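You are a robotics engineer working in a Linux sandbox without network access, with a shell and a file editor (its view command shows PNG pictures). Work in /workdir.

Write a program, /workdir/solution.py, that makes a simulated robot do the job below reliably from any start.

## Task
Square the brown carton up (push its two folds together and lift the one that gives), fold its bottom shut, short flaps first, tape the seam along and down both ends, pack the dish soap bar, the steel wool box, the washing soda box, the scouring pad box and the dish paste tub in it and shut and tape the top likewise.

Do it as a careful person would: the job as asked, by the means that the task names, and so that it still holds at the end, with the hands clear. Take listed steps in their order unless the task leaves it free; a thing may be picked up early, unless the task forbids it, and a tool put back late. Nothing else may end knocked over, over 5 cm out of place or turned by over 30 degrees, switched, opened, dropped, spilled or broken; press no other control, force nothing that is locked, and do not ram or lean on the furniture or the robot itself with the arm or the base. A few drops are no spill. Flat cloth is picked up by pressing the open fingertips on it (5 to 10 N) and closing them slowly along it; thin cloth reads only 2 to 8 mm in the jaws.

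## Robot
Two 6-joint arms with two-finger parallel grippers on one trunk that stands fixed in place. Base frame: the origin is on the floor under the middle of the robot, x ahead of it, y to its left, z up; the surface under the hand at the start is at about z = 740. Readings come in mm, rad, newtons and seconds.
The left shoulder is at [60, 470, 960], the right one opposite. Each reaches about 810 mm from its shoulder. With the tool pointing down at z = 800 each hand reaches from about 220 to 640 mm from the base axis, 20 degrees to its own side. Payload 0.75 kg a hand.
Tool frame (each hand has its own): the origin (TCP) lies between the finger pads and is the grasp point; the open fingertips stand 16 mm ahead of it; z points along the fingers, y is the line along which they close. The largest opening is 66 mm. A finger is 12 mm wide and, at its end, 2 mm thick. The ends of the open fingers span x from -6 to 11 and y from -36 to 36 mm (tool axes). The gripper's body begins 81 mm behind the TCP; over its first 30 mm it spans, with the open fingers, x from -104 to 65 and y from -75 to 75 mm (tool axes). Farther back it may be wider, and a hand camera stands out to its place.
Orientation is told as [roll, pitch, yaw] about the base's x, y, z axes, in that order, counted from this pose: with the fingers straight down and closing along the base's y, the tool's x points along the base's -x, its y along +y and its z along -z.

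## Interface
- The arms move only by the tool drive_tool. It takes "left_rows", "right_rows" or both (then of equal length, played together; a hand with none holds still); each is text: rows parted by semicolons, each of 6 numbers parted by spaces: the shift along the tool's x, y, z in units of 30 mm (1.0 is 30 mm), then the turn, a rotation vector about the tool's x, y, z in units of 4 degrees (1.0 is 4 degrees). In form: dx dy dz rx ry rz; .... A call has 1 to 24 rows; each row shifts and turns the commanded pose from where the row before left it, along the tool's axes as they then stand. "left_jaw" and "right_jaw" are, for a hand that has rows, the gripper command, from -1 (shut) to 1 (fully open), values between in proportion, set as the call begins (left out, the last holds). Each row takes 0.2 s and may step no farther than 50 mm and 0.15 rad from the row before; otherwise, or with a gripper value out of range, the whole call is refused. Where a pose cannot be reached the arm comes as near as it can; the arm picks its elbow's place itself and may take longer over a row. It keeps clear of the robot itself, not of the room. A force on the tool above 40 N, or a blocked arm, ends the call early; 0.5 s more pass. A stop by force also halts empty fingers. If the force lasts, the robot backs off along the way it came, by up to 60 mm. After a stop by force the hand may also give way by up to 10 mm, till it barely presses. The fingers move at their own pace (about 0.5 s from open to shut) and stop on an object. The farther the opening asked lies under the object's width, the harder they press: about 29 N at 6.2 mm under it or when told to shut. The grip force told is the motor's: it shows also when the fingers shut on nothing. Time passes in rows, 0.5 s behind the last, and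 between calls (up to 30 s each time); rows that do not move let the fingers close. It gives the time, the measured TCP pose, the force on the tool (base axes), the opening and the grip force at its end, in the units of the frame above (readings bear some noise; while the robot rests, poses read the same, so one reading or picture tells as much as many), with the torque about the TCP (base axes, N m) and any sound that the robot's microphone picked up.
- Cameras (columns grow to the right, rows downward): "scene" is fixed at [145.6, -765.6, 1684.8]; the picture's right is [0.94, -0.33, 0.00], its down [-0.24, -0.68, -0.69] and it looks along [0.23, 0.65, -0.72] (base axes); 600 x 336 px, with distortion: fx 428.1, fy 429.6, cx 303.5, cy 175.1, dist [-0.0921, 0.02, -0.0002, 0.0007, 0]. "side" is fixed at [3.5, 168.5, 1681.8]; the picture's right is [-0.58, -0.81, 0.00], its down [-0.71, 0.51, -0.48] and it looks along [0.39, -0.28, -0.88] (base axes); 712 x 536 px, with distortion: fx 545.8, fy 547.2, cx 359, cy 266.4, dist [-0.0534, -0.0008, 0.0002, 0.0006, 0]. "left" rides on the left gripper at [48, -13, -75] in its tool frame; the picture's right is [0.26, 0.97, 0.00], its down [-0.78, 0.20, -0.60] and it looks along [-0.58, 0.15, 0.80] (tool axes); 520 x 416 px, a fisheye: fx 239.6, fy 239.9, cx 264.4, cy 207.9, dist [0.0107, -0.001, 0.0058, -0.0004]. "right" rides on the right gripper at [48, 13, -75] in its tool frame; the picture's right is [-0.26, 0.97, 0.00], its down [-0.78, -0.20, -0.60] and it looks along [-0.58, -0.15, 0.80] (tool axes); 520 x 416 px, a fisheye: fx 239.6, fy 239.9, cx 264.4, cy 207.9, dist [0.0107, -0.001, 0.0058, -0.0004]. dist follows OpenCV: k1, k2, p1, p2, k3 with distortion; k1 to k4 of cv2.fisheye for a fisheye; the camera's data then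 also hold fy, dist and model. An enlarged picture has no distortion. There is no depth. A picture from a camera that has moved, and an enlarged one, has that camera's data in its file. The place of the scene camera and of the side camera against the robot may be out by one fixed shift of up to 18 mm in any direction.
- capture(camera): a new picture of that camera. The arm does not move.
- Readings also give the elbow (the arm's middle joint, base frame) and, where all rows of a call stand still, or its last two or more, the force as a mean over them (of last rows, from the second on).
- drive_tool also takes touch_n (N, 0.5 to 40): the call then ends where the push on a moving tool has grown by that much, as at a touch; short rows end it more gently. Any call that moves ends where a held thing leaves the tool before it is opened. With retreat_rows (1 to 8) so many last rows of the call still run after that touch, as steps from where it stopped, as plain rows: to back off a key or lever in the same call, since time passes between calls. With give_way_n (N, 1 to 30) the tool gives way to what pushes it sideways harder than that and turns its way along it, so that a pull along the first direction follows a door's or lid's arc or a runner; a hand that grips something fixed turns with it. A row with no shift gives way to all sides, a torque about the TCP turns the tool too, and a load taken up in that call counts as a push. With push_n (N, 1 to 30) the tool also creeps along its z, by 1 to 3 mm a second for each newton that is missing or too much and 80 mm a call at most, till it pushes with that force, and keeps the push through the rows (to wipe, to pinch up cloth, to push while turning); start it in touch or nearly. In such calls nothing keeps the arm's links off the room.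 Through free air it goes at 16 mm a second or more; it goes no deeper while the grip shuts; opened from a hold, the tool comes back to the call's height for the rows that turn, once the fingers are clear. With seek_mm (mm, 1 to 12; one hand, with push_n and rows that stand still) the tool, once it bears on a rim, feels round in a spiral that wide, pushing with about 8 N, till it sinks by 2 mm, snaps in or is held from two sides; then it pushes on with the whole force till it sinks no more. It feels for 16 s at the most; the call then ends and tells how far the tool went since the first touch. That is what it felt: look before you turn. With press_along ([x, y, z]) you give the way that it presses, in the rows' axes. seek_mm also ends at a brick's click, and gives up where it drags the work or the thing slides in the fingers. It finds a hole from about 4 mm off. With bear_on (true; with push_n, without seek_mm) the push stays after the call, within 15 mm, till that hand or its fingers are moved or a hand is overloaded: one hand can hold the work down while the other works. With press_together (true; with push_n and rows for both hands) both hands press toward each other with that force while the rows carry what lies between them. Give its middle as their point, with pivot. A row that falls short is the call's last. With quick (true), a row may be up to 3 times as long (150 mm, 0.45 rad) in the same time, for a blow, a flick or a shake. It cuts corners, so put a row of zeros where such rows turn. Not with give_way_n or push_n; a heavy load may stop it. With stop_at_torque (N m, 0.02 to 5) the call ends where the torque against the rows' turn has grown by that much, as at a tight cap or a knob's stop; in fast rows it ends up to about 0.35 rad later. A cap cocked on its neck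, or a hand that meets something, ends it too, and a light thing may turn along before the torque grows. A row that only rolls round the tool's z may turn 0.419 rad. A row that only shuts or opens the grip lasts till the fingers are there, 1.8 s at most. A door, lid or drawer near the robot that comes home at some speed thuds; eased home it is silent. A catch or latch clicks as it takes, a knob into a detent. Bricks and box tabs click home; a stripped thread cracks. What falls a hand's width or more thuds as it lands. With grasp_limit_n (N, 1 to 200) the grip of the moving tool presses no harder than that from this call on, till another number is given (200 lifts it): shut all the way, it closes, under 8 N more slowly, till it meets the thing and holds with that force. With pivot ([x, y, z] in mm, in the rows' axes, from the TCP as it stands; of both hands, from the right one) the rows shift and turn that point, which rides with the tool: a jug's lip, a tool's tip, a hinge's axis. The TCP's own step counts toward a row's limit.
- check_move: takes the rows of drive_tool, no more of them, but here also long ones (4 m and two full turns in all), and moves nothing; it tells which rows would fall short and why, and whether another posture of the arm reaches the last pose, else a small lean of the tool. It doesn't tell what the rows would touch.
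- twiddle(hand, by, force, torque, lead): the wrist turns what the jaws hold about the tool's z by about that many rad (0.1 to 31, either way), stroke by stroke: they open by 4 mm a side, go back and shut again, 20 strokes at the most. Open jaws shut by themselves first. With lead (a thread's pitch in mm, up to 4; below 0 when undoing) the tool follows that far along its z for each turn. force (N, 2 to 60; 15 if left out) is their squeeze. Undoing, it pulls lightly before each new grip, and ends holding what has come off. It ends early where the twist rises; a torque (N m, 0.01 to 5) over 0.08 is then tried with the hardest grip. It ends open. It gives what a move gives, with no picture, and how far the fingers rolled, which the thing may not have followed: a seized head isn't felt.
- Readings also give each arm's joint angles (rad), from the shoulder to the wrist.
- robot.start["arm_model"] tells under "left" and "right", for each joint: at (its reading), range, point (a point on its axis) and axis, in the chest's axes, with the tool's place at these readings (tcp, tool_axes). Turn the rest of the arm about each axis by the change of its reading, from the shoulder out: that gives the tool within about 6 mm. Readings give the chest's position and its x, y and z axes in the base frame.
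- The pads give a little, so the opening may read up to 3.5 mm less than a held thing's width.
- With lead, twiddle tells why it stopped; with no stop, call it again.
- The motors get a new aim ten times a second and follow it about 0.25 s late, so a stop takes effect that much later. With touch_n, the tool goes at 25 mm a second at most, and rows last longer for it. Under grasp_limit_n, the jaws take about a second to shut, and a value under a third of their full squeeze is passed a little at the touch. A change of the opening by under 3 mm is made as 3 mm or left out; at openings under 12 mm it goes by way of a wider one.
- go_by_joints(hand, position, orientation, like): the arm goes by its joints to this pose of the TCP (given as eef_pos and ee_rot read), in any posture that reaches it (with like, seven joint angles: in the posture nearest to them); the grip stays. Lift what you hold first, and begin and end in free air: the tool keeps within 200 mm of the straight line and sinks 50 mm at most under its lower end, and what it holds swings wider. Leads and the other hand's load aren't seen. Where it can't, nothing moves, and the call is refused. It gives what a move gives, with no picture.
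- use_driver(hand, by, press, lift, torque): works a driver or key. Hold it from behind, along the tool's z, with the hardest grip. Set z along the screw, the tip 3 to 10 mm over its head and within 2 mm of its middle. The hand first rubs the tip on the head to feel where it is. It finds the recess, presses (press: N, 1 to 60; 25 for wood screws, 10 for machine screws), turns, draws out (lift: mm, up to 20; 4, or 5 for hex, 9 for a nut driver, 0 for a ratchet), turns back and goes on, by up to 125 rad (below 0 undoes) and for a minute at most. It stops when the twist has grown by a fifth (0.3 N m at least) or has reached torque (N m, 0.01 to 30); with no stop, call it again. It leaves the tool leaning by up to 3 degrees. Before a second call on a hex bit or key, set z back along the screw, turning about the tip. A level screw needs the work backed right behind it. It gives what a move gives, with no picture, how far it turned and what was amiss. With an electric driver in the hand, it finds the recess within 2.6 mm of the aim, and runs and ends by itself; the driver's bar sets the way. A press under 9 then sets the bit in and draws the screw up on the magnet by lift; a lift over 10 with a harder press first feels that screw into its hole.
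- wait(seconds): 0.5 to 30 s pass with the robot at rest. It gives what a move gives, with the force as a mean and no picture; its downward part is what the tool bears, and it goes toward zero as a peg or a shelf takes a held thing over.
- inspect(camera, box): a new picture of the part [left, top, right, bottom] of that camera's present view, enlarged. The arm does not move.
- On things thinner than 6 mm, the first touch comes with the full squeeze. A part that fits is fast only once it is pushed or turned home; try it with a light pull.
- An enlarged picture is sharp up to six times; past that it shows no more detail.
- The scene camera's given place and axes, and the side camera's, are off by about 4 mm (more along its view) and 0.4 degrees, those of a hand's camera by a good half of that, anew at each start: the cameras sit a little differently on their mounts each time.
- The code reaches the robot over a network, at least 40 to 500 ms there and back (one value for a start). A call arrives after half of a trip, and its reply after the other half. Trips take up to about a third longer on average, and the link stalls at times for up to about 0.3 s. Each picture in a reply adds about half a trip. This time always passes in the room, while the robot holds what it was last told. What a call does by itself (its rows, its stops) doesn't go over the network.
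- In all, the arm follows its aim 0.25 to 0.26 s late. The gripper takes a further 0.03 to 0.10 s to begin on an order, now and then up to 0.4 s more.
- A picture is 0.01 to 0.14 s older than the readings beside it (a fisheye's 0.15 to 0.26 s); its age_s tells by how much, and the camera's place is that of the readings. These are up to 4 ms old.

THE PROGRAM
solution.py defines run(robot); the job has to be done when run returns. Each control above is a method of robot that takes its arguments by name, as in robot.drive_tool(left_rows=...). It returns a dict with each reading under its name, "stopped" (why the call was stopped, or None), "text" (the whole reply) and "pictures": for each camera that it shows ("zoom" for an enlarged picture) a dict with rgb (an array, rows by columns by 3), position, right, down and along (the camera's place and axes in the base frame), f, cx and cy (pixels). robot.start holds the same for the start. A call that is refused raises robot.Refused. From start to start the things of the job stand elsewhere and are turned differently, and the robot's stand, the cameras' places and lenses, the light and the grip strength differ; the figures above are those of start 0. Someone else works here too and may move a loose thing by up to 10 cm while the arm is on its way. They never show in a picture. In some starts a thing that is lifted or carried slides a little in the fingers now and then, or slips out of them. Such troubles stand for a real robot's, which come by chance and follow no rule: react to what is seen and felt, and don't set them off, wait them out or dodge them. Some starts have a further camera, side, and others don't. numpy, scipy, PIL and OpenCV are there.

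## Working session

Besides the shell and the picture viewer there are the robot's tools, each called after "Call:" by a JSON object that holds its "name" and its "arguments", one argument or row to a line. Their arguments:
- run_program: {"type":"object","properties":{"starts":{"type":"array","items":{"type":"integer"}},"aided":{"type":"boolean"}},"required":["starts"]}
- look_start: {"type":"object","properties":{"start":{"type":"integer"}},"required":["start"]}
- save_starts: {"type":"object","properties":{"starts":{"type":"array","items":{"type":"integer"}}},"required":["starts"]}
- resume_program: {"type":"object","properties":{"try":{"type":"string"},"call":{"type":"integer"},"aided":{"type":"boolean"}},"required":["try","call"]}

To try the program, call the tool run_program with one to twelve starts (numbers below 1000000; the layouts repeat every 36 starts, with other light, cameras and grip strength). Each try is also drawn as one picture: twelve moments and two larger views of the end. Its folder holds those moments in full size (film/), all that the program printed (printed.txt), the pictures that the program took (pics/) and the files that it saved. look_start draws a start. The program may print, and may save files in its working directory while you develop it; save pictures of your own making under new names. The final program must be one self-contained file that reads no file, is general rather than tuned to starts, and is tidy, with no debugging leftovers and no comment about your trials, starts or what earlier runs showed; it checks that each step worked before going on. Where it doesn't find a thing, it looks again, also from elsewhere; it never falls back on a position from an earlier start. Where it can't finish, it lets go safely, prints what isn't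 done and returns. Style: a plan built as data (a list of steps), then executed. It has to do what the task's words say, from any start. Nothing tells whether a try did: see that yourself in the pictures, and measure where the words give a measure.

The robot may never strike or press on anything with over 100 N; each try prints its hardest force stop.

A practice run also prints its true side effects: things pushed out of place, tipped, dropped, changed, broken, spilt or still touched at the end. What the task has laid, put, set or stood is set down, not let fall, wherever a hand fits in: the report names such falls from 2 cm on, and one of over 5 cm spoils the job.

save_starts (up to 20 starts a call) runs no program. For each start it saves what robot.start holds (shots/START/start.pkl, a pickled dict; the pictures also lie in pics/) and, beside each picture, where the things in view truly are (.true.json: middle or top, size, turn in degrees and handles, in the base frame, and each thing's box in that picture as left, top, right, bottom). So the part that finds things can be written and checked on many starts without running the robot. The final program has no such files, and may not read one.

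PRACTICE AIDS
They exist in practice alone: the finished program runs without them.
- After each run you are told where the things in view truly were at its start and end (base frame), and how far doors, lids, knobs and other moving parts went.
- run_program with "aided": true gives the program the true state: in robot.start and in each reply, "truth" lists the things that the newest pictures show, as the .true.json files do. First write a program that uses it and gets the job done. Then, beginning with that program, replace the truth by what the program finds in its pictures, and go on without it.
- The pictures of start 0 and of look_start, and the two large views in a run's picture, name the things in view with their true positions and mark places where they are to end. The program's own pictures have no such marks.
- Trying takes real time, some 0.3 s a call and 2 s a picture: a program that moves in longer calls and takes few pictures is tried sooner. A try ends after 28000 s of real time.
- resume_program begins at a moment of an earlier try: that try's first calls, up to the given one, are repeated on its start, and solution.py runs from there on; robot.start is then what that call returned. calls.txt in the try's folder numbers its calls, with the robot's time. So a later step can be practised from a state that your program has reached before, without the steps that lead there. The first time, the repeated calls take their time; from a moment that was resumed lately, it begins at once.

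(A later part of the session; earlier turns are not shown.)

```bash
cd /workdir && cat src/d_shapes.py src/e_views.py src/f_calibrate.py
```

```text
# ---------------------------------------------------------------- shapes
# A shape is a list of convex prisms; a prism is an array of its two end rings of corners.

BOARD, FLAP = 3.5, 70
HINGE_HEIGHTS = (50.75, 47.25)                         # long and short flaps, from the carton's middle
UPRIGHT, SHUT = (0, 0, 0, 0), (90, 90, 90, 90)         # flap angles: far, left, near, right
ON_FLAPS, ON_BOTTOM = TABLE + 172, TABLE + 102.75      # height of the upper long hinges of the standing carton
HALF_LENGTH, HALF_WIDTH, HALF_HEIGHT = 103.5, 73.5, 120.5   # outside, with the flaps out


def slab(corner, a, b, c):
    ring = corner + np.array([0 * a, a, a + b, b])
    return np.array([ring, ring + c])


def block(middle, size):
    return slab(middle - size / 2, *np.diag(size))


def drum(foot, radius, height):
    ring = foot + 1.006 * radius * np.array([heading(angle) for angle in range(0, 360, 15)])
    return np.array([ring, ring + height * Z])


def carton(fold, upper, lower):
    """Walls and flaps about the carton's middle, its axis along z; fold is the angle between the walls."""
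    slant = 70 * heading(180 - fold)
    corners = [-100 * X - slant, 100 * X - slant, 100 * X + slant, -100 * X + slant]
    panels = []
    for k, (a, b) in enumerate(zip(corners, corners[1:] + corners[:1])):
        run, half = unit(b - a), HINGE_HEIGHTS[k % 2]
        out = vec(run[1], -run[0], 0)
        panels.append(slab(a - half * Z, b - a, 2 * half * Z, BOARD * out))
        for up, angle in ((Z, upper[k]), (-Z, lower[k])):
            face = out * cos(angle) + up * sin(angle)
            panels.append(slab(a + 3 * run + half * up + BOARD / 2 * (out - face), b - a - 6 * run,
                               FLAP * (up * cos(angle) - out * sin(angle)), BOARD * face))
    return panels


def lying_carton(fold):
    return [panel[..., [0, 2, 1]] + (TABLE + BOARD + 70 * sin(fold)) * Z for panel in carton(fold, UPRIGHT, UPRIGHT)]


def standing_carton(hinge, upper):
    """The carton with its upper long hinges at that height: on its open flaps, or on a closed end."""
    lower = UPRIGHT if hinge == ON_FLAPS else SHUT
    return [panel + (hinge - HINGE_HEIGHTS[0]) * Z for panel in carton(90, upper, lower)]


# The gun's own axes are those of a Spot at the middle of its roll, headed toward its roller, as it lies on its side.
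ROLLER, GUN_WEIGHT_AT = vec(107.6, -61, 769), vec(-17, -11, 769)
HANDLE_END, HANDLE_SIDE = -189, -25.5


def lying_gun():
    """The red parts of the tape gun."""
    return [drum(793.5 * Z, 37.3, 1), block(vec(-125, -26, 769), vec(127, 18.5, 35))]


def gun_bulk():
    """Roughly the room that the whole lying gun takes."""
    return [drum(TABLE * Z, 58, 58), block(vec(75, -30, 768), vec(100, 95, 56)), block(vec(-120, -26, 768), vec(146, 28, 48))]


class Good:
    """One of the things to pack: its size, and the colours of its label's ground and ink."""

    def __init__(self, name, size, ground, ink, is_round=False):
        self.name, self.size, self.is_round = name, vec(*size), is_round
        self.ground, self.ink = vec(*ground), vec(*ink)

    def shape(self, foot=TABLE):
        if self.is_round:
            return [drum(foot * Z, self.size[0] / 2, self.size[2])]
        return [block((foot + self.size[2] / 2) * Z, self.size)]

    def label(self, s, t):
        """How far these points of its top lie outside the rim, and their colour: a line of text and a band."""
        half = self.size / 2
        outside = np.hypot(s, t) - half[0] if self.is_round else np.maximum(abs(s) - half[0], abs(t) - half[1])
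        inked = np.where(t < -0.6 * half[1], 1, 0.65 * (abs(t / half[1] - 0.42) < 0.24) * (abs(s) < 0.86 * half[0]))
        return outside, self.ground + inked[..., None] * (self.ink - self.ground)


WHITE, GREEN, ORANGE = (220, 228, 226), (88, 155, 102), (228, 145, 60)
SOAP = Good("dish soap bar", (80, 50, 30), (225, 228, 105), GREEN)
WOOL = Good("steel wool box", (75, 50, 40), (90, 140, 215), WHITE)
SODA = Good("washing soda box", (70, 45, 36), (205, 85, 75), WHITE)
PADS = Good("scouring pad box", (80, 50, 38), WHITE, GREEN)
TUB = Good("dish paste tub", (57, 57, 38), ORANGE, ORANGE, is_round=True)
GOODS = (SODA, TUB, PADS, WOOL, SOAP)                  # the easiest to tell first


def solids(shape, spot):
    return [spot.place(prism) for prism in shape]


def placed(shape, pose):
    return solids(shape, Spot(pose[:2], pose[2]))


def edge_points(shape, spacing):
    """Points along all edges of a shape, as pairs of corner numbers and the share of the way between them."""
    pairs, first = [], 0
    for prism in shape:
        count = prism.shape[1]
        ring, following = first + np.arange(count), first + (np.arange(count) + 1) % count
        pairs += [np.c_[ring, following], np.c_[ring, following] + count, np.c_[ring, ring + count]]
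        first += 2 * count
    pairs, corners = np.concatenate(pairs), corners_of(shape)
    counts = np.round(np.linalg.norm(corners[pairs[:, 0]] - corners[pairs[:, 1]], axis=1) / spacing + 0.1).astype(int)
    return np.repeat(pairs, counts, axis=0), np.concatenate([(np.arange(n) + 0.5) / max(n, 1) for n in counts])[:, None]


def corners_of(shape):
    return np.concatenate([prism.reshape(-1, 3) for prism in shape])


def between(corners, pairs, shares):
    return corners[pairs[:, 0]] * (1 - shares) + corners[pairs[:, 1]] * shares


def struck(shape, eye, points, depth=np.inf):
    """Which of the rays from the eye through the points meet the shape, before that multiple of their length."""
    hit = np.zeros(len(points), bool)
    for ring, other in shape:
        cap = np.cross(ring[1] - ring[0], ring[2] - ring[1])
        normals = np.vstack([np.cross(np.roll(ring, -1, axis=0) - ring, other - ring), cap, cap])
        anchors = np.vstack([ring, ring[0], other[0]])
        normals *= np.sign(((anchors - (ring + other).mean(0) / 2) * normals).sum(1))[:, None]
        slopes = (points - eye) @ normals.T + 1e-9
        reach = ((anchors - eye) * normals).sum(1) / slopes
        enter = np.where(slopes < 0, reach, 0).max(1)
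        hit |= enter < np.minimum(np.where(slopes > 0, reach, np.inf).min(1), depth)
    return hit


def outline(shape, eye, spacing, hidden_by=()):
    """The edge points of a shape that stand against the background, and the way out from each."""
    pairs, shares = edge_points(shape, spacing)
    corners = corners_of(shape)
    out = np.cross(corners[pairs[:, 1]] - corners[pairs[:, 0]], between(corners, pairs, shares) - eye)
    out /= np.linalg.norm(out, axis=1)[:, None]
    pairs, shares, out = np.r_[pairs, pairs], np.r_[shares, shares], np.r_[out, -out]
    for margin in (0.3, 3.5):
        free = ~struck(shape, eye, between(corners, pairs, shares) + margin * out)
        pairs, shares, out = pairs[free], shares[free], out[free]
    free = ~struck(hidden_by, eye, between(corners, pairs, shares), 1)
    return pairs[free], shares[free], out[free]


# ---------------------------------------------------------------- pictures

ARM_ERRORS = np.r_[[0.04] * 6, [0.008] * 2, [3.0] * 3, [0.005] * 3, [2.5] * 3]   # their usual sizes
TABLE_TINT = vec(-0.17, -0.12)                         # log(R/G) and log(B/G) of the table top under white light
TABLE_COLOUR = vec(150, 180, 160)
COLOURS = {                                            # hue and its spread (degrees), least and most saturation
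    "table": (215, 42, 0.10, 0.42), "card": (297, 36, 0.20, 0.95), "tape": (297, 25, 0.55, 9), "red": (353, 24, 0.42, 9),
}


def shades(rgb):
    """Colours as two tints and a brightness, on a scale of logarithms."""
    logs = np.log(rgb + 8)
    return np.stack([logs[..., 0] - logs[..., 1], logs[..., 2] - logs[..., 1], 1.2 * logs[..., 1]], -1)


def ramp(value, width):
    return np.clip(0.5 + value / width, 0, 1)


class View:
    """A picture from a hand's camera, and the joint readings that it was taken at."""

    def __init__(self, arm, angles, picture):
        self.arm, self.angles, self.lens = arm, angles, picture
        p, R = arm.forward(angles)
        self.seat = R.T @ (picture["position"] - p)
        self.facing = R.T @ np.c_[picture["right"], picture["down"], picture["along"]]
        self.locate()
        self.rgb = cv2.GaussianBlur(picture["rgb"].astype(np.float32), (0, 0), 0.7)
        self.shades = shades(self.rgb)

    def locate(self):
        p, R = self.arm.true_pose(self.angles)
        self.eye, self.axes = p + R @ (self.seat + self.arm.seat_shift), R @ self.arm.seat_turn @ self.facing

    def table_colour(self):
        """Tint and brightness of the bare table in this picture, if enough of it shows."""
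        grid = np.stack(np.meshgrid(np.arange(280, 740, 8), np.arange(-400, 240, 8), TABLE), -1).reshape(-1, 3)
        pixels = self.project(grid)
        tint, rgb = self.sample(self.shades, pixels)[:, :2], self.sample(self.rgb, pixels)
        bare = (tint[:, 0] < -0.05) & (tint[:, 0] > -0.4) & (tint[:, 1] < 0) & (tint[:, 1] > -0.35) & (rgb[:, 1] > 55)
        unclipped = bare & (rgb[:, 1] < 245)
        if bare.sum() > 100:
            return np.median(tint[unclipped if unclipped.sum() > 40 else bare], axis=0), np.median(rgb[bare, 1])

    def balance(self, table_tint, brightness):
        self.table = vec(*table_tint, 1.2 * np.log(brightness + 8))
        tint = self.shades[..., :2] - table_tint + TABLE_TINT
        self.hue = np.degrees(np.arctan2(tint[..., 1], tint[..., 0])).astype(np.float32)
        self.saturation = np.linalg.norm(tint, axis=2).astype(np.float32)
        dark = ((self.rgb.max(2) < 0.45 * brightness) & (self.saturation < 0.25)).astype(np.uint8)
        robot = cv2.morphologyEx(cv2.morphologyEx(dark, cv2.MORPH_OPEN, np.ones((5, 5))), cv2.MORPH_CLOSE, np.ones((9, 9)))
        self.blocked = cv2.dilate(robot, np.ones((5, 5))) > 0
        self.maps = {}

    def coloured(self, colours):
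        """How surely each pixel has one of the colours; not a number where the robot is in the way."""
        if colours == "not table":
            return 1 - self.coloured("table")
        if colours not in self.maps:
            names = colours.split()
            shares = [ramp(spread - abs(wrap(self.hue - hue)), 14) * ramp(self.saturation - least, 0.1)
                      * ramp(most - self.saturation, 0.1) for hue, spread, least, most in map(COLOURS.get, names)]
            self.maps[colours] = np.where(self.blocked, np.nan, np.max(shares, axis=0)).astype(np.float32)
        return self.maps[colours]

    def project(self, points):
        ray, lens = (points - self.eye) @ self.axes, self.lens
        radius = np.hypot(ray[..., 0], ray[..., 1]) + 1e-9
        angle = np.minimum(np.arctan2(radius, ray[..., 2]), 1.6)
        scale = angle * np.polyval([*lens["dist"][::-1], 1], angle ** 2) / radius
        return ray[..., :2] * scale[..., None] * [lens["f"], lens["fy"]] + [lens["cx"], lens["cy"]]

    @staticmethod
    def sample(image, pixels):
        grid = pixels.reshape(len(pixels), -1, 2).astype(np.float32)
        values = cv2.remap(image, grid, None, cv2.INTER_LINEAR, borderValue=(np.nan,) * 3)
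        return values.reshape(pixels.shape[:-1] + image.shape[2:])

    def share(self, colours, points):
        return self.sample(self.coloured(colours), self.project(points))

    def shades_at(self, points):
        """How the colours at the points differ from the table's."""
        return self.sample(self.shades, self.project(points)) - self.table + 0 * self.share("table", points)[..., None]

    def edges(self, colours, points, out, reach):
        """Look along the way out from each point for the place where the colour ends."""
        pixels = self.project(points)
        tangent = self.project(points + np.cross(out, points - self.eye) / 300) - pixels
        normals = tangent[:, ::-1] * [1, -1] / np.linalg.norm(tangent, axis=1)[:, None]
        normals *= np.sign(((self.project(points + out) - pixels) * normals).sum(1))[:, None]
        steps = np.arange(-reach - 4, reach + 5)
        profile = self.sample(self.coloured(colours), pixels[:, None] + steps[:, None] * normals[:, None])
        means = (profile[:, :-2] + profile[:, 1:-1] + profile[:, 2:]) / 3
        drop = means[:, :-4] - means[:, 4:]
        best = np.nan_to_num(drop * (1 - 0.3 * (steps[3:-3] / (reach + 1)) ** 2)).argmax(1)
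        pixels = pixels + steps[3:-3][best, None] * normals
        fine = np.arange(-3, 3.1, 0.5)
        change = np.linalg.norm(np.diff(self.sample(self.rgb, pixels[:, None] + fine[:, None] * normals[:, None]), axis=1), axis=2)
        weights = np.nan_to_num(change) ** 3 + 1e-6
        pixels += (weights @ (fine[1:] - 0.25) / weights.sum(1))[:, None] * normals
        return pixels, normals, drop[np.arange(len(best)), best] > 0.45, np.isfinite(drop[:, reach + 1])


def search(views, shape, colours, guess, span, turns, step):
    """The pose near the guess at which the shape's outline best parts the colour from the rest."""
    ticks = np.arange(-span, span + 1, step)
    shifts = np.stack(np.meshgrid(ticks, ticks, 0), -1).reshape(-1, 1, 3)
    found = []
    for yaw in guess[2] + np.array(turns):
        bodies, score, total = placed(shape, [*guess[:2], yaw]), 0, 1
        for view in views:
            pairs, shares, out = outline(bodies, view.eye, min(2.5 * step, 25))
            points = between(corners_of(bodies), pairs, shares) + shifts
            contrast = view.share(colours, points - step * out) - view.share(colours, points + step * out)
            score, total = score + np.nansum(contrast, axis=1), total + len(out)
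        found.append((score.max() / total, *(guess[:2] + shifts[score.argmax(), 0, :2]), yaw))
    return vec(*max(found)[1:]), max(found)[0]


def match(view, bodies, colours, reach, hidden_by=()):
    """Edge points of the bodies, where the picture shows them, and how many of them were in plain view."""
    pairs, shares, out = outline(bodies, view.eye, 6, hidden_by)
    if not len(out):
        return (pairs, shares, np.zeros((0, 2)), np.zeros((0, 2))), 0
    pixels, normals, found, in_view = view.edges(colours, between(corners_of(bodies), pairs, shares), out, reach)
    return (pairs[found], shares[found], pixels[found], normals[found]), in_view.sum()


def misses(view, corners, matches):
    pairs, shares, pixels, normals = matches
    return ((view.project(between(corners, pairs, shares)) - pixels) * normals).sum(1)


def adjust(errors, values, scales, tolerance, prior):
    """Least squares that shrugs off outliers and stays within about the scales of the prior."""
    for _ in range(2):
        error = errors(values)
        slopes = np.array([errors(values + nudge) - error for nudge in np.diag(scales / 1000)]).T * 1000
        change = np.zeros(len(values))
        for _ in range(8):
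            weighted = slopes.T / (tolerance ** 2 + (error + slopes @ change) ** 2) / 8
            change = -np.linalg.solve(weighted @ slopes + np.eye(len(values)), weighted @ error + (values - prior) / scales)
        values = values + change * scales
    return values


def refine(views, model, colours, values, scales, hidden_by=()):
    """Fit the model's values to the edges in the views. Gives them, and the share and count of edge points that agree."""
    prior = values
    for reach in (9, 5, 3):
        matched = [match(view, model(values), colours, reach, hidden_by) for view in views]

        def errors(trial):
            corners = corners_of(model(trial))
            return np.concatenate([misses(view, corners, matches) for view, (matches, _) in zip(views, matched)])

        values = adjust(errors, values, scales, reach / 3, prior)
    agreeing = (abs(errors(values)) < 2.5).sum()
    return values, agreeing / (1 + sum(count for _, count in matched)), agreeing


def calibrate(views, arms, things, rough):
    """Find the errors of the arms that make all views agree on the things, each (shape, colours, pose).

    Gives their poses, and the least share of a thing's edge points that agree.
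    """
    def unpack(values):
        for hand, errors in zip(HANDS, values[:34].reshape(2, 17)):
            arms[hand].set_errors(errors)
        for view in views:
            view.locate()
        return [placed(shape, pose) for (shape, _, _), pose in zip(things, values[34:].reshape(-1, 3))]

    def errors(values):
        corners = [corners_of(bodies) for bodies in unpack(values)]
        return np.concatenate([misses(view, corners[k], matches) for view, k, matches, _ in matched])

    def roughly(view, shape, colours, pose):
        pose, score = search([view], shape, colours, pose, 63, (-8, -4, 0, 4, 8), 7)
        return [part[:999 * (score > 0.2)] for part in match(view, placed(shape, pose), colours, 10)[0]]

    poses = np.concatenate([pose for _, _, pose in things])
    values, prior = np.r_[arms["left"].errors, arms["right"].errors, poses], np.r_[np.zeros(34), poses]
    scales = np.r_[np.tile(ARM_ERRORS, 2), np.tile([50, 50, 10], len(things))]
    if rough:
        matched = [(view, k, roughly(view, *thing), 0) for view in views for k, thing in enumerate(things)]
        values = adjust(errors, values, scales, 5, prior)
    for reach in (10, 5) if rough else (10, 5, 3):
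        matched = [(view, k, *match(view, bodies, things[k][1], reach)) for k, bodies in enumerate(unpack(values)) for view in views]
        values = adjust(errors, values, scales, reach / 3, prior)
    tally = np.zeros((len(things), 2))
    corners = [corners_of(bodies) for bodies in unpack(values)]
    for view, k, matches, count in matched:
        tally[k] += (abs(misses(view, corners[k], matches)) < 2.5).sum(), count + 1
    return values[34:].reshape(-1, 3), (tally[:, 0] / tally[:, 1]).min()


def table_edge(views, out, distances, along):
    """How far in the direction out the table reaches, looked for at these distances and over that stretch."""
    grid = distances[:, None, None] * out + along[:, None] * np.cross(out, Z) + TABLE * Z
    drop = sum(np.nansum(view.share("table", grid - 5 * out) - view.share("table", grid + 5 * out), axis=1)
               - np.nansum(view.share("card", grid + 5 * out), axis=1) for view in views)
    return distances[drop.argmax()]


def label_match(image, good, yaw):
    """How well the good's label, turned so, matches at each place of a top view with pixels of 3 mm."""
    x, y = np.meshgrid(np.arange(-51, 52, 3.0), np.arange(-51, 52, 3.0))
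    outside, colour = good.label(x * cos(yaw) + y * sin(yaw), y * cos(yaw) - x * sin(yaw))
    window = (outside < 4 * good.is_round).astype(np.float32)
    pattern = (shades(colour) - shades(TABLE_COLOUR)) * (outside < 0)[..., None]
    pattern = ((pattern - pattern[window > 0].mean(0) / 2) * window[..., None]).astype(np.float32)
    sums = cv2.filter2D(image, -1, window)[17:-17, 17:-17]
    level = sums / window.sum() / 2
    power = cv2.matchTemplate((image ** 2).sum(2), window, cv2.TM_CCORR) - 1.5 * (level * sums).sum(2)
    product = cv2.matchTemplate(image, pattern, cv2.TM_CCORR) - level @ pattern.sum((0, 1))
    return product / np.sqrt((abs(power) + 0.5) * (pattern ** 2).sum())


def spot_good(views, good, middle, span, others, foot=TABLE):
    """The pose within the span of the middle at which the good's label and outline fit best, and how well (0 to 1)."""
    xs, ys = (np.arange(m - span - 51, m + span + 52, 3.0) for m in middle[:2])
    grid = np.stack(np.meshgrid(xs, ys, foot + good.size[2]), -1)[:, :, 0]
    layers = np.array([view.shades_at(grid) for view in views])
    for view, layer in zip(views, layers):
        layer[struck(others, view.eye, grid.reshape(-1, 3), 1).reshape(grid.shape[:2])] = np.nan
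    image = np.ma.median(np.ma.masked_invalid(layers), axis=0).filled(0).astype(np.float32)
    scores = np.array([label_match(image, good, yaw) for yaw in range(0, 10 if good.is_round else 360, 10)])
    fits, grid = [], grid[17:-17, 17:-17]
    scores[:, struck(others, at_height(middle, 9999), grid.reshape(-1, 3)).reshape(grid.shape[:2])] = -1
    for _ in range(2 + span // 35):
        turned, row, column = np.unravel_index(scores.argmax(), scores.shape)
        place = grid[row, column]
        nearest = sorted(views, key=lambda view: np.linalg.norm(view.eye - place))[:4]
        pose, share, count = refine(nearest, lambda values: placed(good.shape(foot), values), "not table",
                                    vec(*place[:2], 10 * turned), vec(4, 4, 6), others)
        fits.append((0.6 * scores.max() + 0.4 * share * min(1, count / 40), *pose))
        scores[:, np.linalg.norm(grid - place, axis=2) < 35] = -1
    return vec(*max(fits)[1:]), max(fits)[0]
```

```bash
cd /workdir && cat dry.py ed.py ld.py sv.py off.py; ls runs | tail -20
```

```text
"""offline dry run: python3 dry.py [layouts...]  (-v: all warnings; -s a:b step range to report)"""
import sys
exec(open('/workdir/off.py').read())
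from collections import defaultdict
L=pickle.load(open('/workdir/layouts.pkl','rb')); ST=pickle.load(open('/workdir/shots/20/start.pkl','rb'))
def box_pts(x0,x1,y0,y1,d0,d1,sp=12):
    ax=[np.linspace(a,b,max(2,int(abs(b-a)/sp)+1)) for a,b in ((x0,x1),(y0,y1),(16-d0,16-d1))]; P=np.stack(np.meshgrid(*ax),-1).reshape(-1,3)
    on=sum((P[:,i]==ax[i][0])|(P[:,i]==ax[i][-1]) for i in range(3)); return P[on>=2] if sp<20 else P[on>=1]
PARTS={'rail':box_pts(-30,30,-75,75,92,120),'bigcam':box_pts(-104,-60,-22,22,108,155),'cam':box_pts(45,65,-24,24,88,108),'body':box_pts(-30,30,-30,30,120,230,20)}
def depth(P,prism):
    ring,other=prism; cap=np.cross(ring[1]-ring[0],ring[2]-ring[1]); n=np.vstack([np.cross(np.roll(ring,-1,axis=0)-ring,other-ring),cap,cap]); a=np.vstack([ring,ring[0],other[0]])
    n*=np.sign(((a-(ring+other).mean(0)/2)*n).sum(1))[:,None]; n/=np.linalg.norm(n,axis=1)[:,None]; d=P@n.T-(a*n).sum(1); return np.where(d.max(1)>0,np.linalg.norm(np.maximum(d,0),axis=1) if len(n)==6 else d.max(1),d.max(1)).min()
def index(arm,q,gunat,wt):
    p,R,pts,ax=arm.chain(q); S,E,Wr=pts[0],pts[2],pts[3]; r=lambda P:(P-S)@heading(np.degrees(q[0]))/1000
    return 9.81*(0.793*r(S+(E-S)*0.68)+0.322*r(E+(Wr-E)*.35)+0.415*r(E+(Wr-E)*.84)+.115*r(Wr+40*R[:,2])+.45*r(Wr+95*R[:,2])+.17*r(Wr+150*R[:,2]))+wt*r(gunat)
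class World: pass
class DryRig(Rig):
    def __init__(s):
        s.arms={h:Arm(h,ST) for h in HANDS}; s.now=dict(ST); s.t=0; s.jaw={h:66 for h in HANDS}; s.sounds=''; s.width=None
        for h in HANDS: Rig.take_over(s,h)
    def angles(s,h): return s.arms[h].aim_q if s.arms[h].aim_q is not None else Rig.angles(s,h)
    def lag(s,h): return vec(0,0,20*(W.step==3))
    def opening(s,h): return max(s.jaw[h],s.width or 2)
    def wait(s,t): s.t+=t
    def settle(s,*h,**k): s.t+=1.2
    def play(s,rows,jaws,options):
        n=len(next(iter(rows.values()))); s.t+=n*.2+.8*-(-n//24); s.jaw.update(jaws); s.sounds='rip'; import inspect as I; line=next(f'{f.filename.split("/")[-1][0]}{f.lineno}' for f in I.stack(0) if f.filename.split('/')[-1][0] in 'mnog')
        for i in range(n):
            for h in rows:
                a=s.arms[h]; w,q,a.way=rows[h][i]; dq=abs(q-a.aim_q).max(); a.aim_q=q; a.push=w[2]; p,R=w[:2]; wr=p-a.hand*R[:,2]-a.shoulder
                for k,v in (('far',580-np.linalg.norm(wr)),('near',np.hypot(*wr[:2])-190),('room',(a.room(q)-.02)*100),('q4',(abs(q[4])-(.27 if W.job.held else .12))*100),('dq',(.5-dq)*100)): warn(h[0],k+(str(np.argmin(np.minimum(q-a.limits[:,0],a.limits[:,1]-q))) if k=='room' else ''),v,line)
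            if 'right' in rows and s.arms['right'].way[1]<0 and s.arms['right'].push[2]>2.5-9*bool(W.job.held):
                a=s.arms['right']; p,R=s.aim('right')[:2]; hd=W.job.held; warn('r','lift',(11.3-index(a,a.aim_q,p+R@(hd[0]+hd[1]@GUN_WEIGHT_AT) if hd else p+R@TIP,5 if hd else a.push[2]+.5))*10,line)
            if CLEAR and (i%2==0 or i==n-1): s.clear(rows,line)
        return True
    def clear(s,hands,line):
        j=W.job; obs={'beam':[block(vec(60,0,796),vec(200,1200,76))],'table':[block(vec(W.near+400,W.left-600,720),vec(800,1200,40))]}
        if j.gun and not j.held: obs['gun']=solids(gun_bulk()[:2],j.gun); obs['leaf']=[block(vec(W.hub[0]+135,W.hub[1]-30,900),vec(60,420,320))]
        if j.hinge and W.label not in ('turn the carton over',): obs['box']=solids(standing_carton(j.hinge,W.flaps(j)),j.box)
        obs['goods']=[b for g,sp in j.goods.items() for b in solids(g.shape(),sp)]
        cl={}
        for h in HANDS: p,R=s.aim(h)[:2]; cl[h]={k:p+P@R.T for k,P in PARTS.items()}
        if j.held:
            p,R=s.aim('right')[:2]; 
            if 'lay' not in W.label: cl['right']['roll']=p+(j.held[0]+corners_of(gun_bulk()[:1])@j.held[1].T)@R.T
        for h in hands:
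            for k,P in cl[h].items():
                c=P.mean(0)
                for name,S in obs.items():
                    for b in S:
                        if (np.maximum(b.min((0,1))-P.max(0),P.min(0)-b.max((0,1)))).max()<8: warn(h[0],k+'-'+name,depth(P,b)-4,line)
        A,B=(np.concatenate(list(cl[h].values())+[s.tip(h)[None]]) for h in HANDS)
        if np.linalg.norm(A.mean(0)-B.mean(0))<400:
            from scipy.spatial import cKDTree; warn('b','hands',cKDTree(A).query(B)[0].min()-30,line)
def warn(h,k,v,line):
    if v<0:
        key=(W.step,h,k,line); W.warn[key]=min(W.warn.get(key,0),v)
class DryEyes(Eyes):
    def picture(s,h): s.rig.t+=.2; return None
    def survey(s):
        s.from_aside(HANDS)
        for h in HANDS: s.look(h,WORK_AREA,ALL_ROUND); s.look(h,GUN_AREA,((25,45,250),(0,50,330))); s.rig.park(h)
        s.table_near,s.table_left=W.near,W.left; s.rig.t+=13; f=W.lay['flat']; return Spot(f[:2],f[2]),Spot(W.hub,W.lay['gunyaw'])
    def fit(s,name,views,model,colours,guess,*a): s.rig.t+=1.5; return Spot(guess[:2],guess[2]),guess[3:]
    def tape_on(s,*a): return [1,1,1]
    def held_gun(s,o,a): return o,a
    def goods(s,wanted,others,above=860):
        for x in (-130,120): s.look('right',GOODS_AREA+x*X,((0,70,300),(-40,55,280)),above)
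        s.rig.t+=10; return {g:Spot(W.lay['goods'][g.name][:2],W.lay['goods'][g.name][2]) for g in wanted}
    def good(s,good,guess,others): s.look('right',guess.at(0,0,770),[(-25,58,220)],880); s.rig.width=good.size[1]-1; return guess
W=World(); CLEAR='-q' not in sys.argv
def flaps(j):
    if 'long' in W.label: return (90,90,90,90) if W.ops.get('folds') else (0,90,j.flaps[2],90)
    return (0,90,j.flaps[2] if 'top' not in W.label else 50,90) if 'short' in W.label else j.flaps
W.flaps=flaps
def traced(name):
    f=globals()[name]
    def g(*a,**k): W.ops[name]=W.ops.get(name,0)+1; W.log.append(name); return f(*a,**k)
    globals()[name]=g
for n in ('drag_gun','swing_handle','slide_gun','take_far_flap','drag'): traced(n)
Job.note=lambda j,tag,**k: W.ops.__setitem__('folds',1) if tag=='right folded' else None
def dry(lay,lo=0,hi=99,times=False):
    W.lay=L[lay]; W.hub=np.array(L[lay]['hub'])+[16,0]*0 if False else np.array(L[lay]['hub'],float); W.near,W.left=EDGES[lay]; W.warn={}; W.log=[]
    j=W.job=Job.__new__(Job); j.rig=DryRig(); j.eyes=DryEyes(j.rig); j.box=j.hinge=j.gun=j.gun_home=j.held=None; j.flaps=UPRIGHT; j.goods={}; info=[]
    global CLEAR; want='-q' not in sys.argv
    for W.step,(W.label,f,*a) in enumerate(PLAN):
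        if W.step>hi: break
        W.ops={}; t=j.rig.t; CLEAR=want and W.step>=lo
        try: f(j,*a)
        except Trouble as e: info.append(f'TROUBLE{W.step} {e}')
        if times: print(W.step,W.label,round(j.rig.t-t))
        if W.step in (7,12): info.append(f'box{W.step}={np.int32(j.box.centre[:2])},{j.box.yaw:.0f}')
        if W.step==6: info.append(f'ready={np.int32(j.gun.centre[:2]-W.hub)},{j.gun.yaw:.0f}')
        info+=[f'{W.step}:{k[:7]}'+(f'x{v}' if v>1 else '') for k,v in W.ops.items() if k!='folds' and (W.step,k) not in ((6,'swing_handle'),(7,'take_far_flap'),(20,'take_far_flap'),(24,'swing_handle'))or v>1]
    return j,info,{k:v for k,v in W.warn.items() if k[0]>=lo}
EDGES=pickle.load(open('/workdir/edges.pkl','rb'))
if __name__=='__main__':
    a=[x for x in sys.argv[1:] if not x.startswith('-') and ':' not in x]; lo,hi=next((map(int,x.split(':')) for x in sys.argv[1:] if ':' in x),(0,99)); lays=list(map(int,a)) or range(36)
    def one(l):
        j,info,w=dry(l,lo,hi,'-t' in sys.argv); return l,j.rig.t,info,w
    import multiprocessing as mp; ALL=defaultdict(dict)
    for l,t,info,w in mp.Pool(2).imap(one,lays) if len(lays)>1 else map(one,lays):
        if '-i' in sys.argv or any('TROUBLE' in x for x in info): print(l,f't={t:.0f}',*info)
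        for k,v in w.items(): ALL[k[:3]].setdefault(l,[0,set()]); ALL[k[:3]][l][0]=min(ALL[k[:3]][l][0],v); ALL[k[:3]][l][1].add(k[3])
    for k,d in sorted(ALL.items()):
        o=sorted(d,key=lambda l:d[l][0]); print(*k,f'n={len(d)}',' '.join(f'{l}:{d[l][0]:.0f}' for l in o[:4]),','.join(sorted(set().union(*[v[1] for v in d.values()]))))
def sub(path,a,b,n=1):
    path='/workdir/'+{'a':'src/a_geometry.py','b':'src/b_arms.py','c':'src/c_rig.py','d':'src/d_shapes.py','e':'src/e_views.py','f':'src/f_calibrate.py','g':'src/g_eyes.py','m':'src/m_job.py','n':'src/n_gun.py','o':'src/o_pack.py','z':'src/z_plan.py'}.get(path,path)
    s=open(path).read(); assert s.count(a)>=1,(path,a); assert n!=1 or s.count(a)==1,('many',a); open(path,'w').write(s.replace(a,b))
exec(open('/workdir/off.py').read())
import types
class _U(pickle.Unpickler):
    def find_class(s,m,n): return globals()[n] if n in globals() and isinstance(globals()[n],type) and not m.startswith('numpy') else super().find_class(m,n)
def state(path):
    st=_U(open(path,'rb')).load(); job=Job.__new__(Job); job.rig=Rig.__new__(Rig); job.eyes=Eyes.__new__(Eyes)
    job.__dict__.update(st['job']); job.rig.__dict__.update(st['rig']); job.eyes.__dict__.update(st['eyes']); return job
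# offline access to a run's seen.pkl
exec(open('/workdir/off.py').read())
def seen(run):
    d=pickle.load(open(glob.glob(f'/workdir/runs/{run}*/seen.pkl')[0],'rb')); arms={h:Arm(h,d['start']) for h in HANDS}; V=[]
    for v in d['views']: arms[v['hand']].set_errors(v['errors'])
    for v in d['views']:
        w=View(arms[v['hand']],v['angles'],v['pic']); w.balance(v['table'][:2],np.exp(v['table'][2]/1.2)-8); V.append(w)
    return d,arms,V
import pickle,glob,time,sys
for f in sorted(glob.glob('/workdir/src/*.py')): exec(compile(open(f).read(),f,'exec'))
np.set_printoptions(precision=1,suppress=True,linewidth=190)
from vw import sheet
def load(path):
    d=pickle.load(open(path,'rb')); arms={h:Arm(h,d['start']) for h in HANDS}; V=[]
    class Fake(Rig):
        def __init__(s): s.arms=arms
    rig=Fake()
    for v in d['views']:
        rig.now=v['now']; w=View(arms[v['hand']],rig.angles(v['hand']),v['pic']); w.tag=v['tag']; w.way=v.get('way'); w.tc=w.table_colour(); V.append(w)
    for h in HANDS:
        t=np.median([w.tc[0] for w in V if w.arm.name==h and w.tc],axis=0)
        for w in V:
            if w.arm.name==h: w.balance(t,w.tc[1] if w.tc else 180)
    return d,arms,V
def draw(view,things,base=None):
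    im=cv2.resize(view.lens['rgb'][:,:,::-1] if base is None else base,None,fx=2,fy=2,interpolation=cv2.INTER_CUBIC)
    for bodies,col in things:
        pairs,shares,out=outline(bodies,view.eye,6); P=view.project(between(corners_of(bodies),pairs,shares))
        for p in P: cv2.circle(im,tuple(np.int32(np.clip(p*2+.5,-99,9999)*8)),8,(255,0,255),-1,cv2.LINE_AA,3)
        m,_=match(view,bodies,col,3)
        for p in m[2]: cv2.circle(im,tuple(np.int32((p*2+.5)*8)),6,(255,0,0),-1,cv2.LINE_AA,3)
    return im
062_start87
063_start20
064_start20
065_start0
065_start1
065_start20
065_start24
065_start26
065_start33
066_start20
067_start20
068_start20
069_start0
069_start1
069_start20
069_start24
069_start33
069_start4
069_start5
069_start9
```

```bash
cd /workdir && for s in 0 33 1 5 20; do echo "--- $s"; awk '/== 2 /{f=1} f{print} /== 3 |TROUBLE/{if(f)exit}' runs/069_start$s/log.txt | grep -v IKWARN | cut -c1-210 | head -16; done; cat runs/024*/solution.py 2>/dev/null | head -60; ls runs/069_start0 | head -30
```

```text
--- 0
== 2 draw the tape gun nearer done at call 53 t=118
#60 up: l[403.6 267.1 798.7] d[-0.9 -1.7 -0.7] F[-2. -1. -4.] r[ 418.2 -107.3  785.7] d[ -1.9  -7.1 -13.8] F[-1.  0. -4.]  box[412.5  67.  746. ] 91 tilt0
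   eyes #64 lying carton: [416.66, 78.38, 92.33, 2.77] 1.01 477
   eyes #71 flat carton: [409.94, 83.02, 89.2] 1.0 500
  [75] stopped in row 8 (right hand): the force on the tool passed its limit at 40 N (the readings are from after the stop); the commanded pose is now the measured one
#79 up: l[411.9 190.4 742.3] d[0.4 1.2 1.2] F[-5.  5.  5.] r[410.2 -12.7 851.9] d[ 1.4 -1.9  2.7] F[-7. -6.  1.] Lw=48 box[406.   64.5 859. ] 89 tilt25
   eyes #83 lying carton: [410.46, 86.16, 89.7, 23.31] 0.94 457
#89 up: l[411.2 199.3 742.4] d[ 0.  -0.5  1.3] F[-4.  3.  4.] r[409.7  -2.8 850.8] d[-0.5 -2.5  1.7] F[-7. -6.  1.] Lw=22 box[406.5  21.  769.5] 88 tilt0
   eyes #93 lying carton: [411.49, 31.66, 89.43, 22.53] 0.93 448
#99 up: l[413.6 147.3 742.5] d[0.9 2.3 1.4] F[-5.  4.  4.] r[411.1 -57.  852.3] d[ 0.4 -2.   3.1] F[-5. -6.  3.] Lw=24 box[405.  -30.5 772.5] 88 tilt0
   eyes #103 lying carton: [411.03, -19.91, 88.95, 24.26] 0.96 456
TROUBLE in 3 square the carton up : the carton could not be squared up
--- 33
== 2 draw the tape gun nearer done at call 61 t=135
  [64] stopped in row 7 (right hand): the force on the tool passed its limit at 40 N (the readings are from after the stop); the commanded pose is now the measured one
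#69 up: l[410.3 235.8 743.6] d[1.4 2.  2.6] F[-5.  4.  5.] r[410.6  32.2 849.8] d[ 1.1 -1.4  0.7] F[-6. -9. -0.]  box[413.   61.5 746. ] 91 tilt0
   eyes #73 lying carton: [412.52, 62.47, 90.52, 2.32] 0.94 502
   eyes #80 flat carton: [408.41, 125.94, 90.27] 1.0 494
#87 up: l[406.7 313.4 799.5] d[-0.8  1.8  0.3] F[-1.  0. -5.] r[410.5 -57.8 799.1] d[ 1.3 -0.4 -0.6] F[-0. -1. -3.] Lw=5 box[409. 123. 750.] 90 tilt0
   eyes #91 lying carton: [408.45, 124.68, 90.22, 5.25] 1.0 448
  [95] stopped in row 11 (left hand): the force on the tool passed its limit at 40 N (the readings are from after the stop); the commanded pose is now the measured one
#99 up: l[411.4 234.  742.9] d[3.3 2.9 1.9] F[-6.  6.  8.] r[409.7  29.7 851. ] d[ 0.9 -1.1  1.9] F[-6. -8.  2.] Lw=48 box[410.5 116.  859. ] 90 tilt26
   eyes #103 lying carton: [404.31, 132.81, 89.79, 23.71] 0.98 407
  [107] stopped in row 5 (left hand): the force on the tool passed its limit at 44 N (the readings are from after the stop); the commanded pose is now the measured one
#109 up: l[406.4 322.2 741.6] d[ 1.3 -0.   0.2] F[2. 1. 0.] r[403.9  44.1 852.8] d[-0.3 -2.4  3.6] F[-7. -9.  1.] Lw=23 box[406.  130.5 771. ] 90 tilt0
   eyes #113 lying carton: [403.93, 132.17, 89.84, 23.78] 0.97 411
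TROUBLE in 3 square the carton up : the carton could not be squared up
--- 1
== 2 draw the tape gun nearer done at call 63 t=132
#70 up: l[401.2 315.6 796.1] d[-4.5  2.5 -3. ] F[-0.  0. -5.] r[417.7 -63.8 785.7] d[ -0.3  -7.5 -13.8] F[ 0.  1. -5.]  box[417.5 120.  746. ] 91 tilt0
   eyes #74 lying carton: [413.21, 126.44, 91.3, 2.5] 1.0 468
#81 up: l[403.1 316.4 795.6] d[-5.8  4.3 -3.6] F[-1. -0. -5.] r[416.3 -65.7 784.9] d[ -0.9  -8.2 -14.5] F[-2. -1. -5.]  box[419.5 120.  746. ] 90 tilt0
   eyes #85 lying carton: [415.02, 125.99, 90.75, 2.47] 1.0 480
   eyes #92 flat carton: [408.29, 129.81, 89.47] 1.0 479
  [96] stopped in row 6 (right hand): the force on the tool passed its limit at 40 N (the readings are from after the stop); the commanded pose is now the measured one
#100 up: l[405.1 244.8 740.5] d[-4.2  8.4 -0.2] F[-6.  5.  9.] r[406.9  33.2 849.7] d[-0.5 -2.6  0.6] F[-7. -8.  0.]  box[413.  69. 746.] 90 tilt0
   eyes #104 lying carton: [409.16, 74.32, 90.48, 2.74] 0.98 515
   eyes #111 flat carton: [409.18, 128.83, 89.8] 1.0 493
#118 up: l[404.8 322.7 793.8] d[-4.9  7.9 -5.2] F[-1.  0. -4.] r[408.6 -58.6 797.1] d[ 0.1 -3.9 -2.5] F[-0.  0. -4.]  box[411.5 125.  746. ] 89 tilt0
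   eyes #122 lying carton: [407.37, 131.39, 89.52, 2.39] 1.0 472
TROUBLE in 3 square the carton up : the carton could not be squared up
--- 5
== 2 draw the tape gun nearer done at call 53 t=116
  [57] stopped in row 6 (right hand): the force on the tool passed its limit at 40 N (the readings are from after the stop); the commanded pose is now the measured one
#60 up: l[408.7 208.8 798.8] d[-2.7  2.2 -0.5] F[-0. -0. -5.] r[ 408.7 -166.5  796.8] d[-4.7 -4.1 -2.8] F[-1. -1. -6.]  box[418.   21.5 746. ] 91 tilt0
   eyes #64 lying carton: [414.36, 19.32, 90.5, 2.33] 0.99 543
#72 up: l[414.1 127.2 742.5] d[0.6 1.6 1.5] F[-6.  5.  3.] r[415.9 -77.7 850.4] d[ 0.7 -3.1  1.3] F[-6. -6.  1.] Lw=50 box[417.   14.  857.5] 91 tilt24
   eyes #76 lying carton: [411.08, 26.15, 90.3, 24.12] 0.98 507
#82 up: l[413.1 141.  744.5] d[2.5 0.9 3.4] F[-4.  4.  4.] r[411.2 -63.1 851.3] d[-0.3 -3.1  2.2] F[-6. -5.  2.] Lw=22 box[417.  -22.5 770. ] 91 tilt0
   eyes #86 lying carton: [412.89, -25.05, 90.35, 22.7] 0.97 504
#92 up: l[414.   89.5 745.1] d[1.7 1.1 4. ] F[-5.  6.  6.] r[ 413.4 -115.7  851.4] d[-0.  -3.9  2.3] F[-3. -4.  2.] Lw=22 box[417.5 -73.  770.5] 91 tilt0
   eyes #96 lying carton: [412.76, -72.5, 90.63, 22.48] 0.68 338
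TROUBLE in 3 square the carton up : the carton could not be squared up
--- 20
== 2 draw the tape gun nearer done at call 53 t=107
#61 up: l[411.6 135.9 742. ] d[4.8 5.4 0.9] F[-5. 12.  6.] r[416.9 -61.6 880.9] d[ 6.3  7.3 31.3] F[-6. -4. 21.] Lw=97 box[410.   38.  816.5] 90 tilt2
   eyes #73 lying carton: [414.85, 31.83, 89.72, 91.93] 0.91 469
== 3 square the carton up done at call 73 t=169
import sys; sys.path.insert(0,'/workdir')
from lib import *
def edge(P,R,x): return (A(*P)-R@A(x,0,16),R)
def run(robot):
    b=Bot(robot,CAL20); X=441; yc=70
    ez=lambda h,x:(b.pose(h)[0]+b.pose(h)[1]@A(x,0,16))
    RL=lambda t:Rx(-t)@frame([0,0,-1],[-1,0,0]); RR=lambda t:Rx(t)@frame([0,0,-1],[-1,0,0])
    b.path(left=[edge([X,yc+112,800],RL(22),9)],right=[edge([X,yc-250,900],RR(22),-3),edge([X,yc-250,790],RR(22),-3)],jaws={'left':40,'right':40})
    b.path(right=[edge([X,yc-250,742],RR(22),-3)],step=10,hold=1); print('right table touch: far edge z',ez('right',9)[2],b.F('right'))
    b.path(right=[edge([X,yc-250,738],RR(22),-3)],step=10,hold=1); print('right table touch: far edge z',ez('right',9)[2],b.F('right'))
    for tl,zr in[(22,745),(22,746),(22,747),(22,748),(22,749),(22,750),(22,751),(28,747),(28,749),(35,747),(35,749),(18,747),(18,749)]:
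        tr=22
        L=lambda d,dz=0:edge([X,yc+100+d,740+12*sn(tl)-3+dz],RL(tl),9); R=lambda d,dz=0:edge([X,yc-240-d,zr+dz],RR(tr),-3)
        b.path(left=[L(10,12),L(10)],right=[R(8),R(3)],step=10,hold=1); b.settle('right',tol=0.7,n=4)
        out=f"zr {ez('right',-3)[2]:.1f} zl_far {ez('left',-3)[2]:.1f}"
        b.path(left=[L(-12)],step=5,hold=1); out+=f" zl {ez('left',-3)[2]:.1f}"
        for dl,dr,dz in((-12,-6,10),(-15,-11,18),(-18,-16,24),(-21,-21,28),(-24,-25,32)):
            if not b.path(left=[L(dl)],right=[R(dr,dz)],step=5,hold=1): break
            T=TT(b); w=T.get('left wall') or T.get('right wall'); c=T.get('brown carton',{})
            out+=f" | a{w['now']:.0f} t{c.get('tilt')} F{b.F('left')[1]:.0f},{b.F('right')[1]:.0f} g{ez('left',9)[1]-ez('right',-3)[1]:.1f}"
            if w['now']>4 or ez('left',9)[1]-ez('right',-3)[1]<330: break
        b.path(left=[L(0),L(10,3)],right=[R(0,10),R(8,3)],step=5,hold=1); T=TT(b); w=T.get('left wall') or T.get('right wall')
        if 'brown carton' in T: X,yc=T['brown carton']['centre'][:2]
        print((tl,zr),out,'-> rest',w['now'],X,yc)
060_n_up.png
079_n_up.png
089_n_up.png
099_n_up.png
calls.txt
film
film.png
log.txt
pics
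printed.txt
seen.pkl
solution.py
state_46.pkl
state_53.pkl
```

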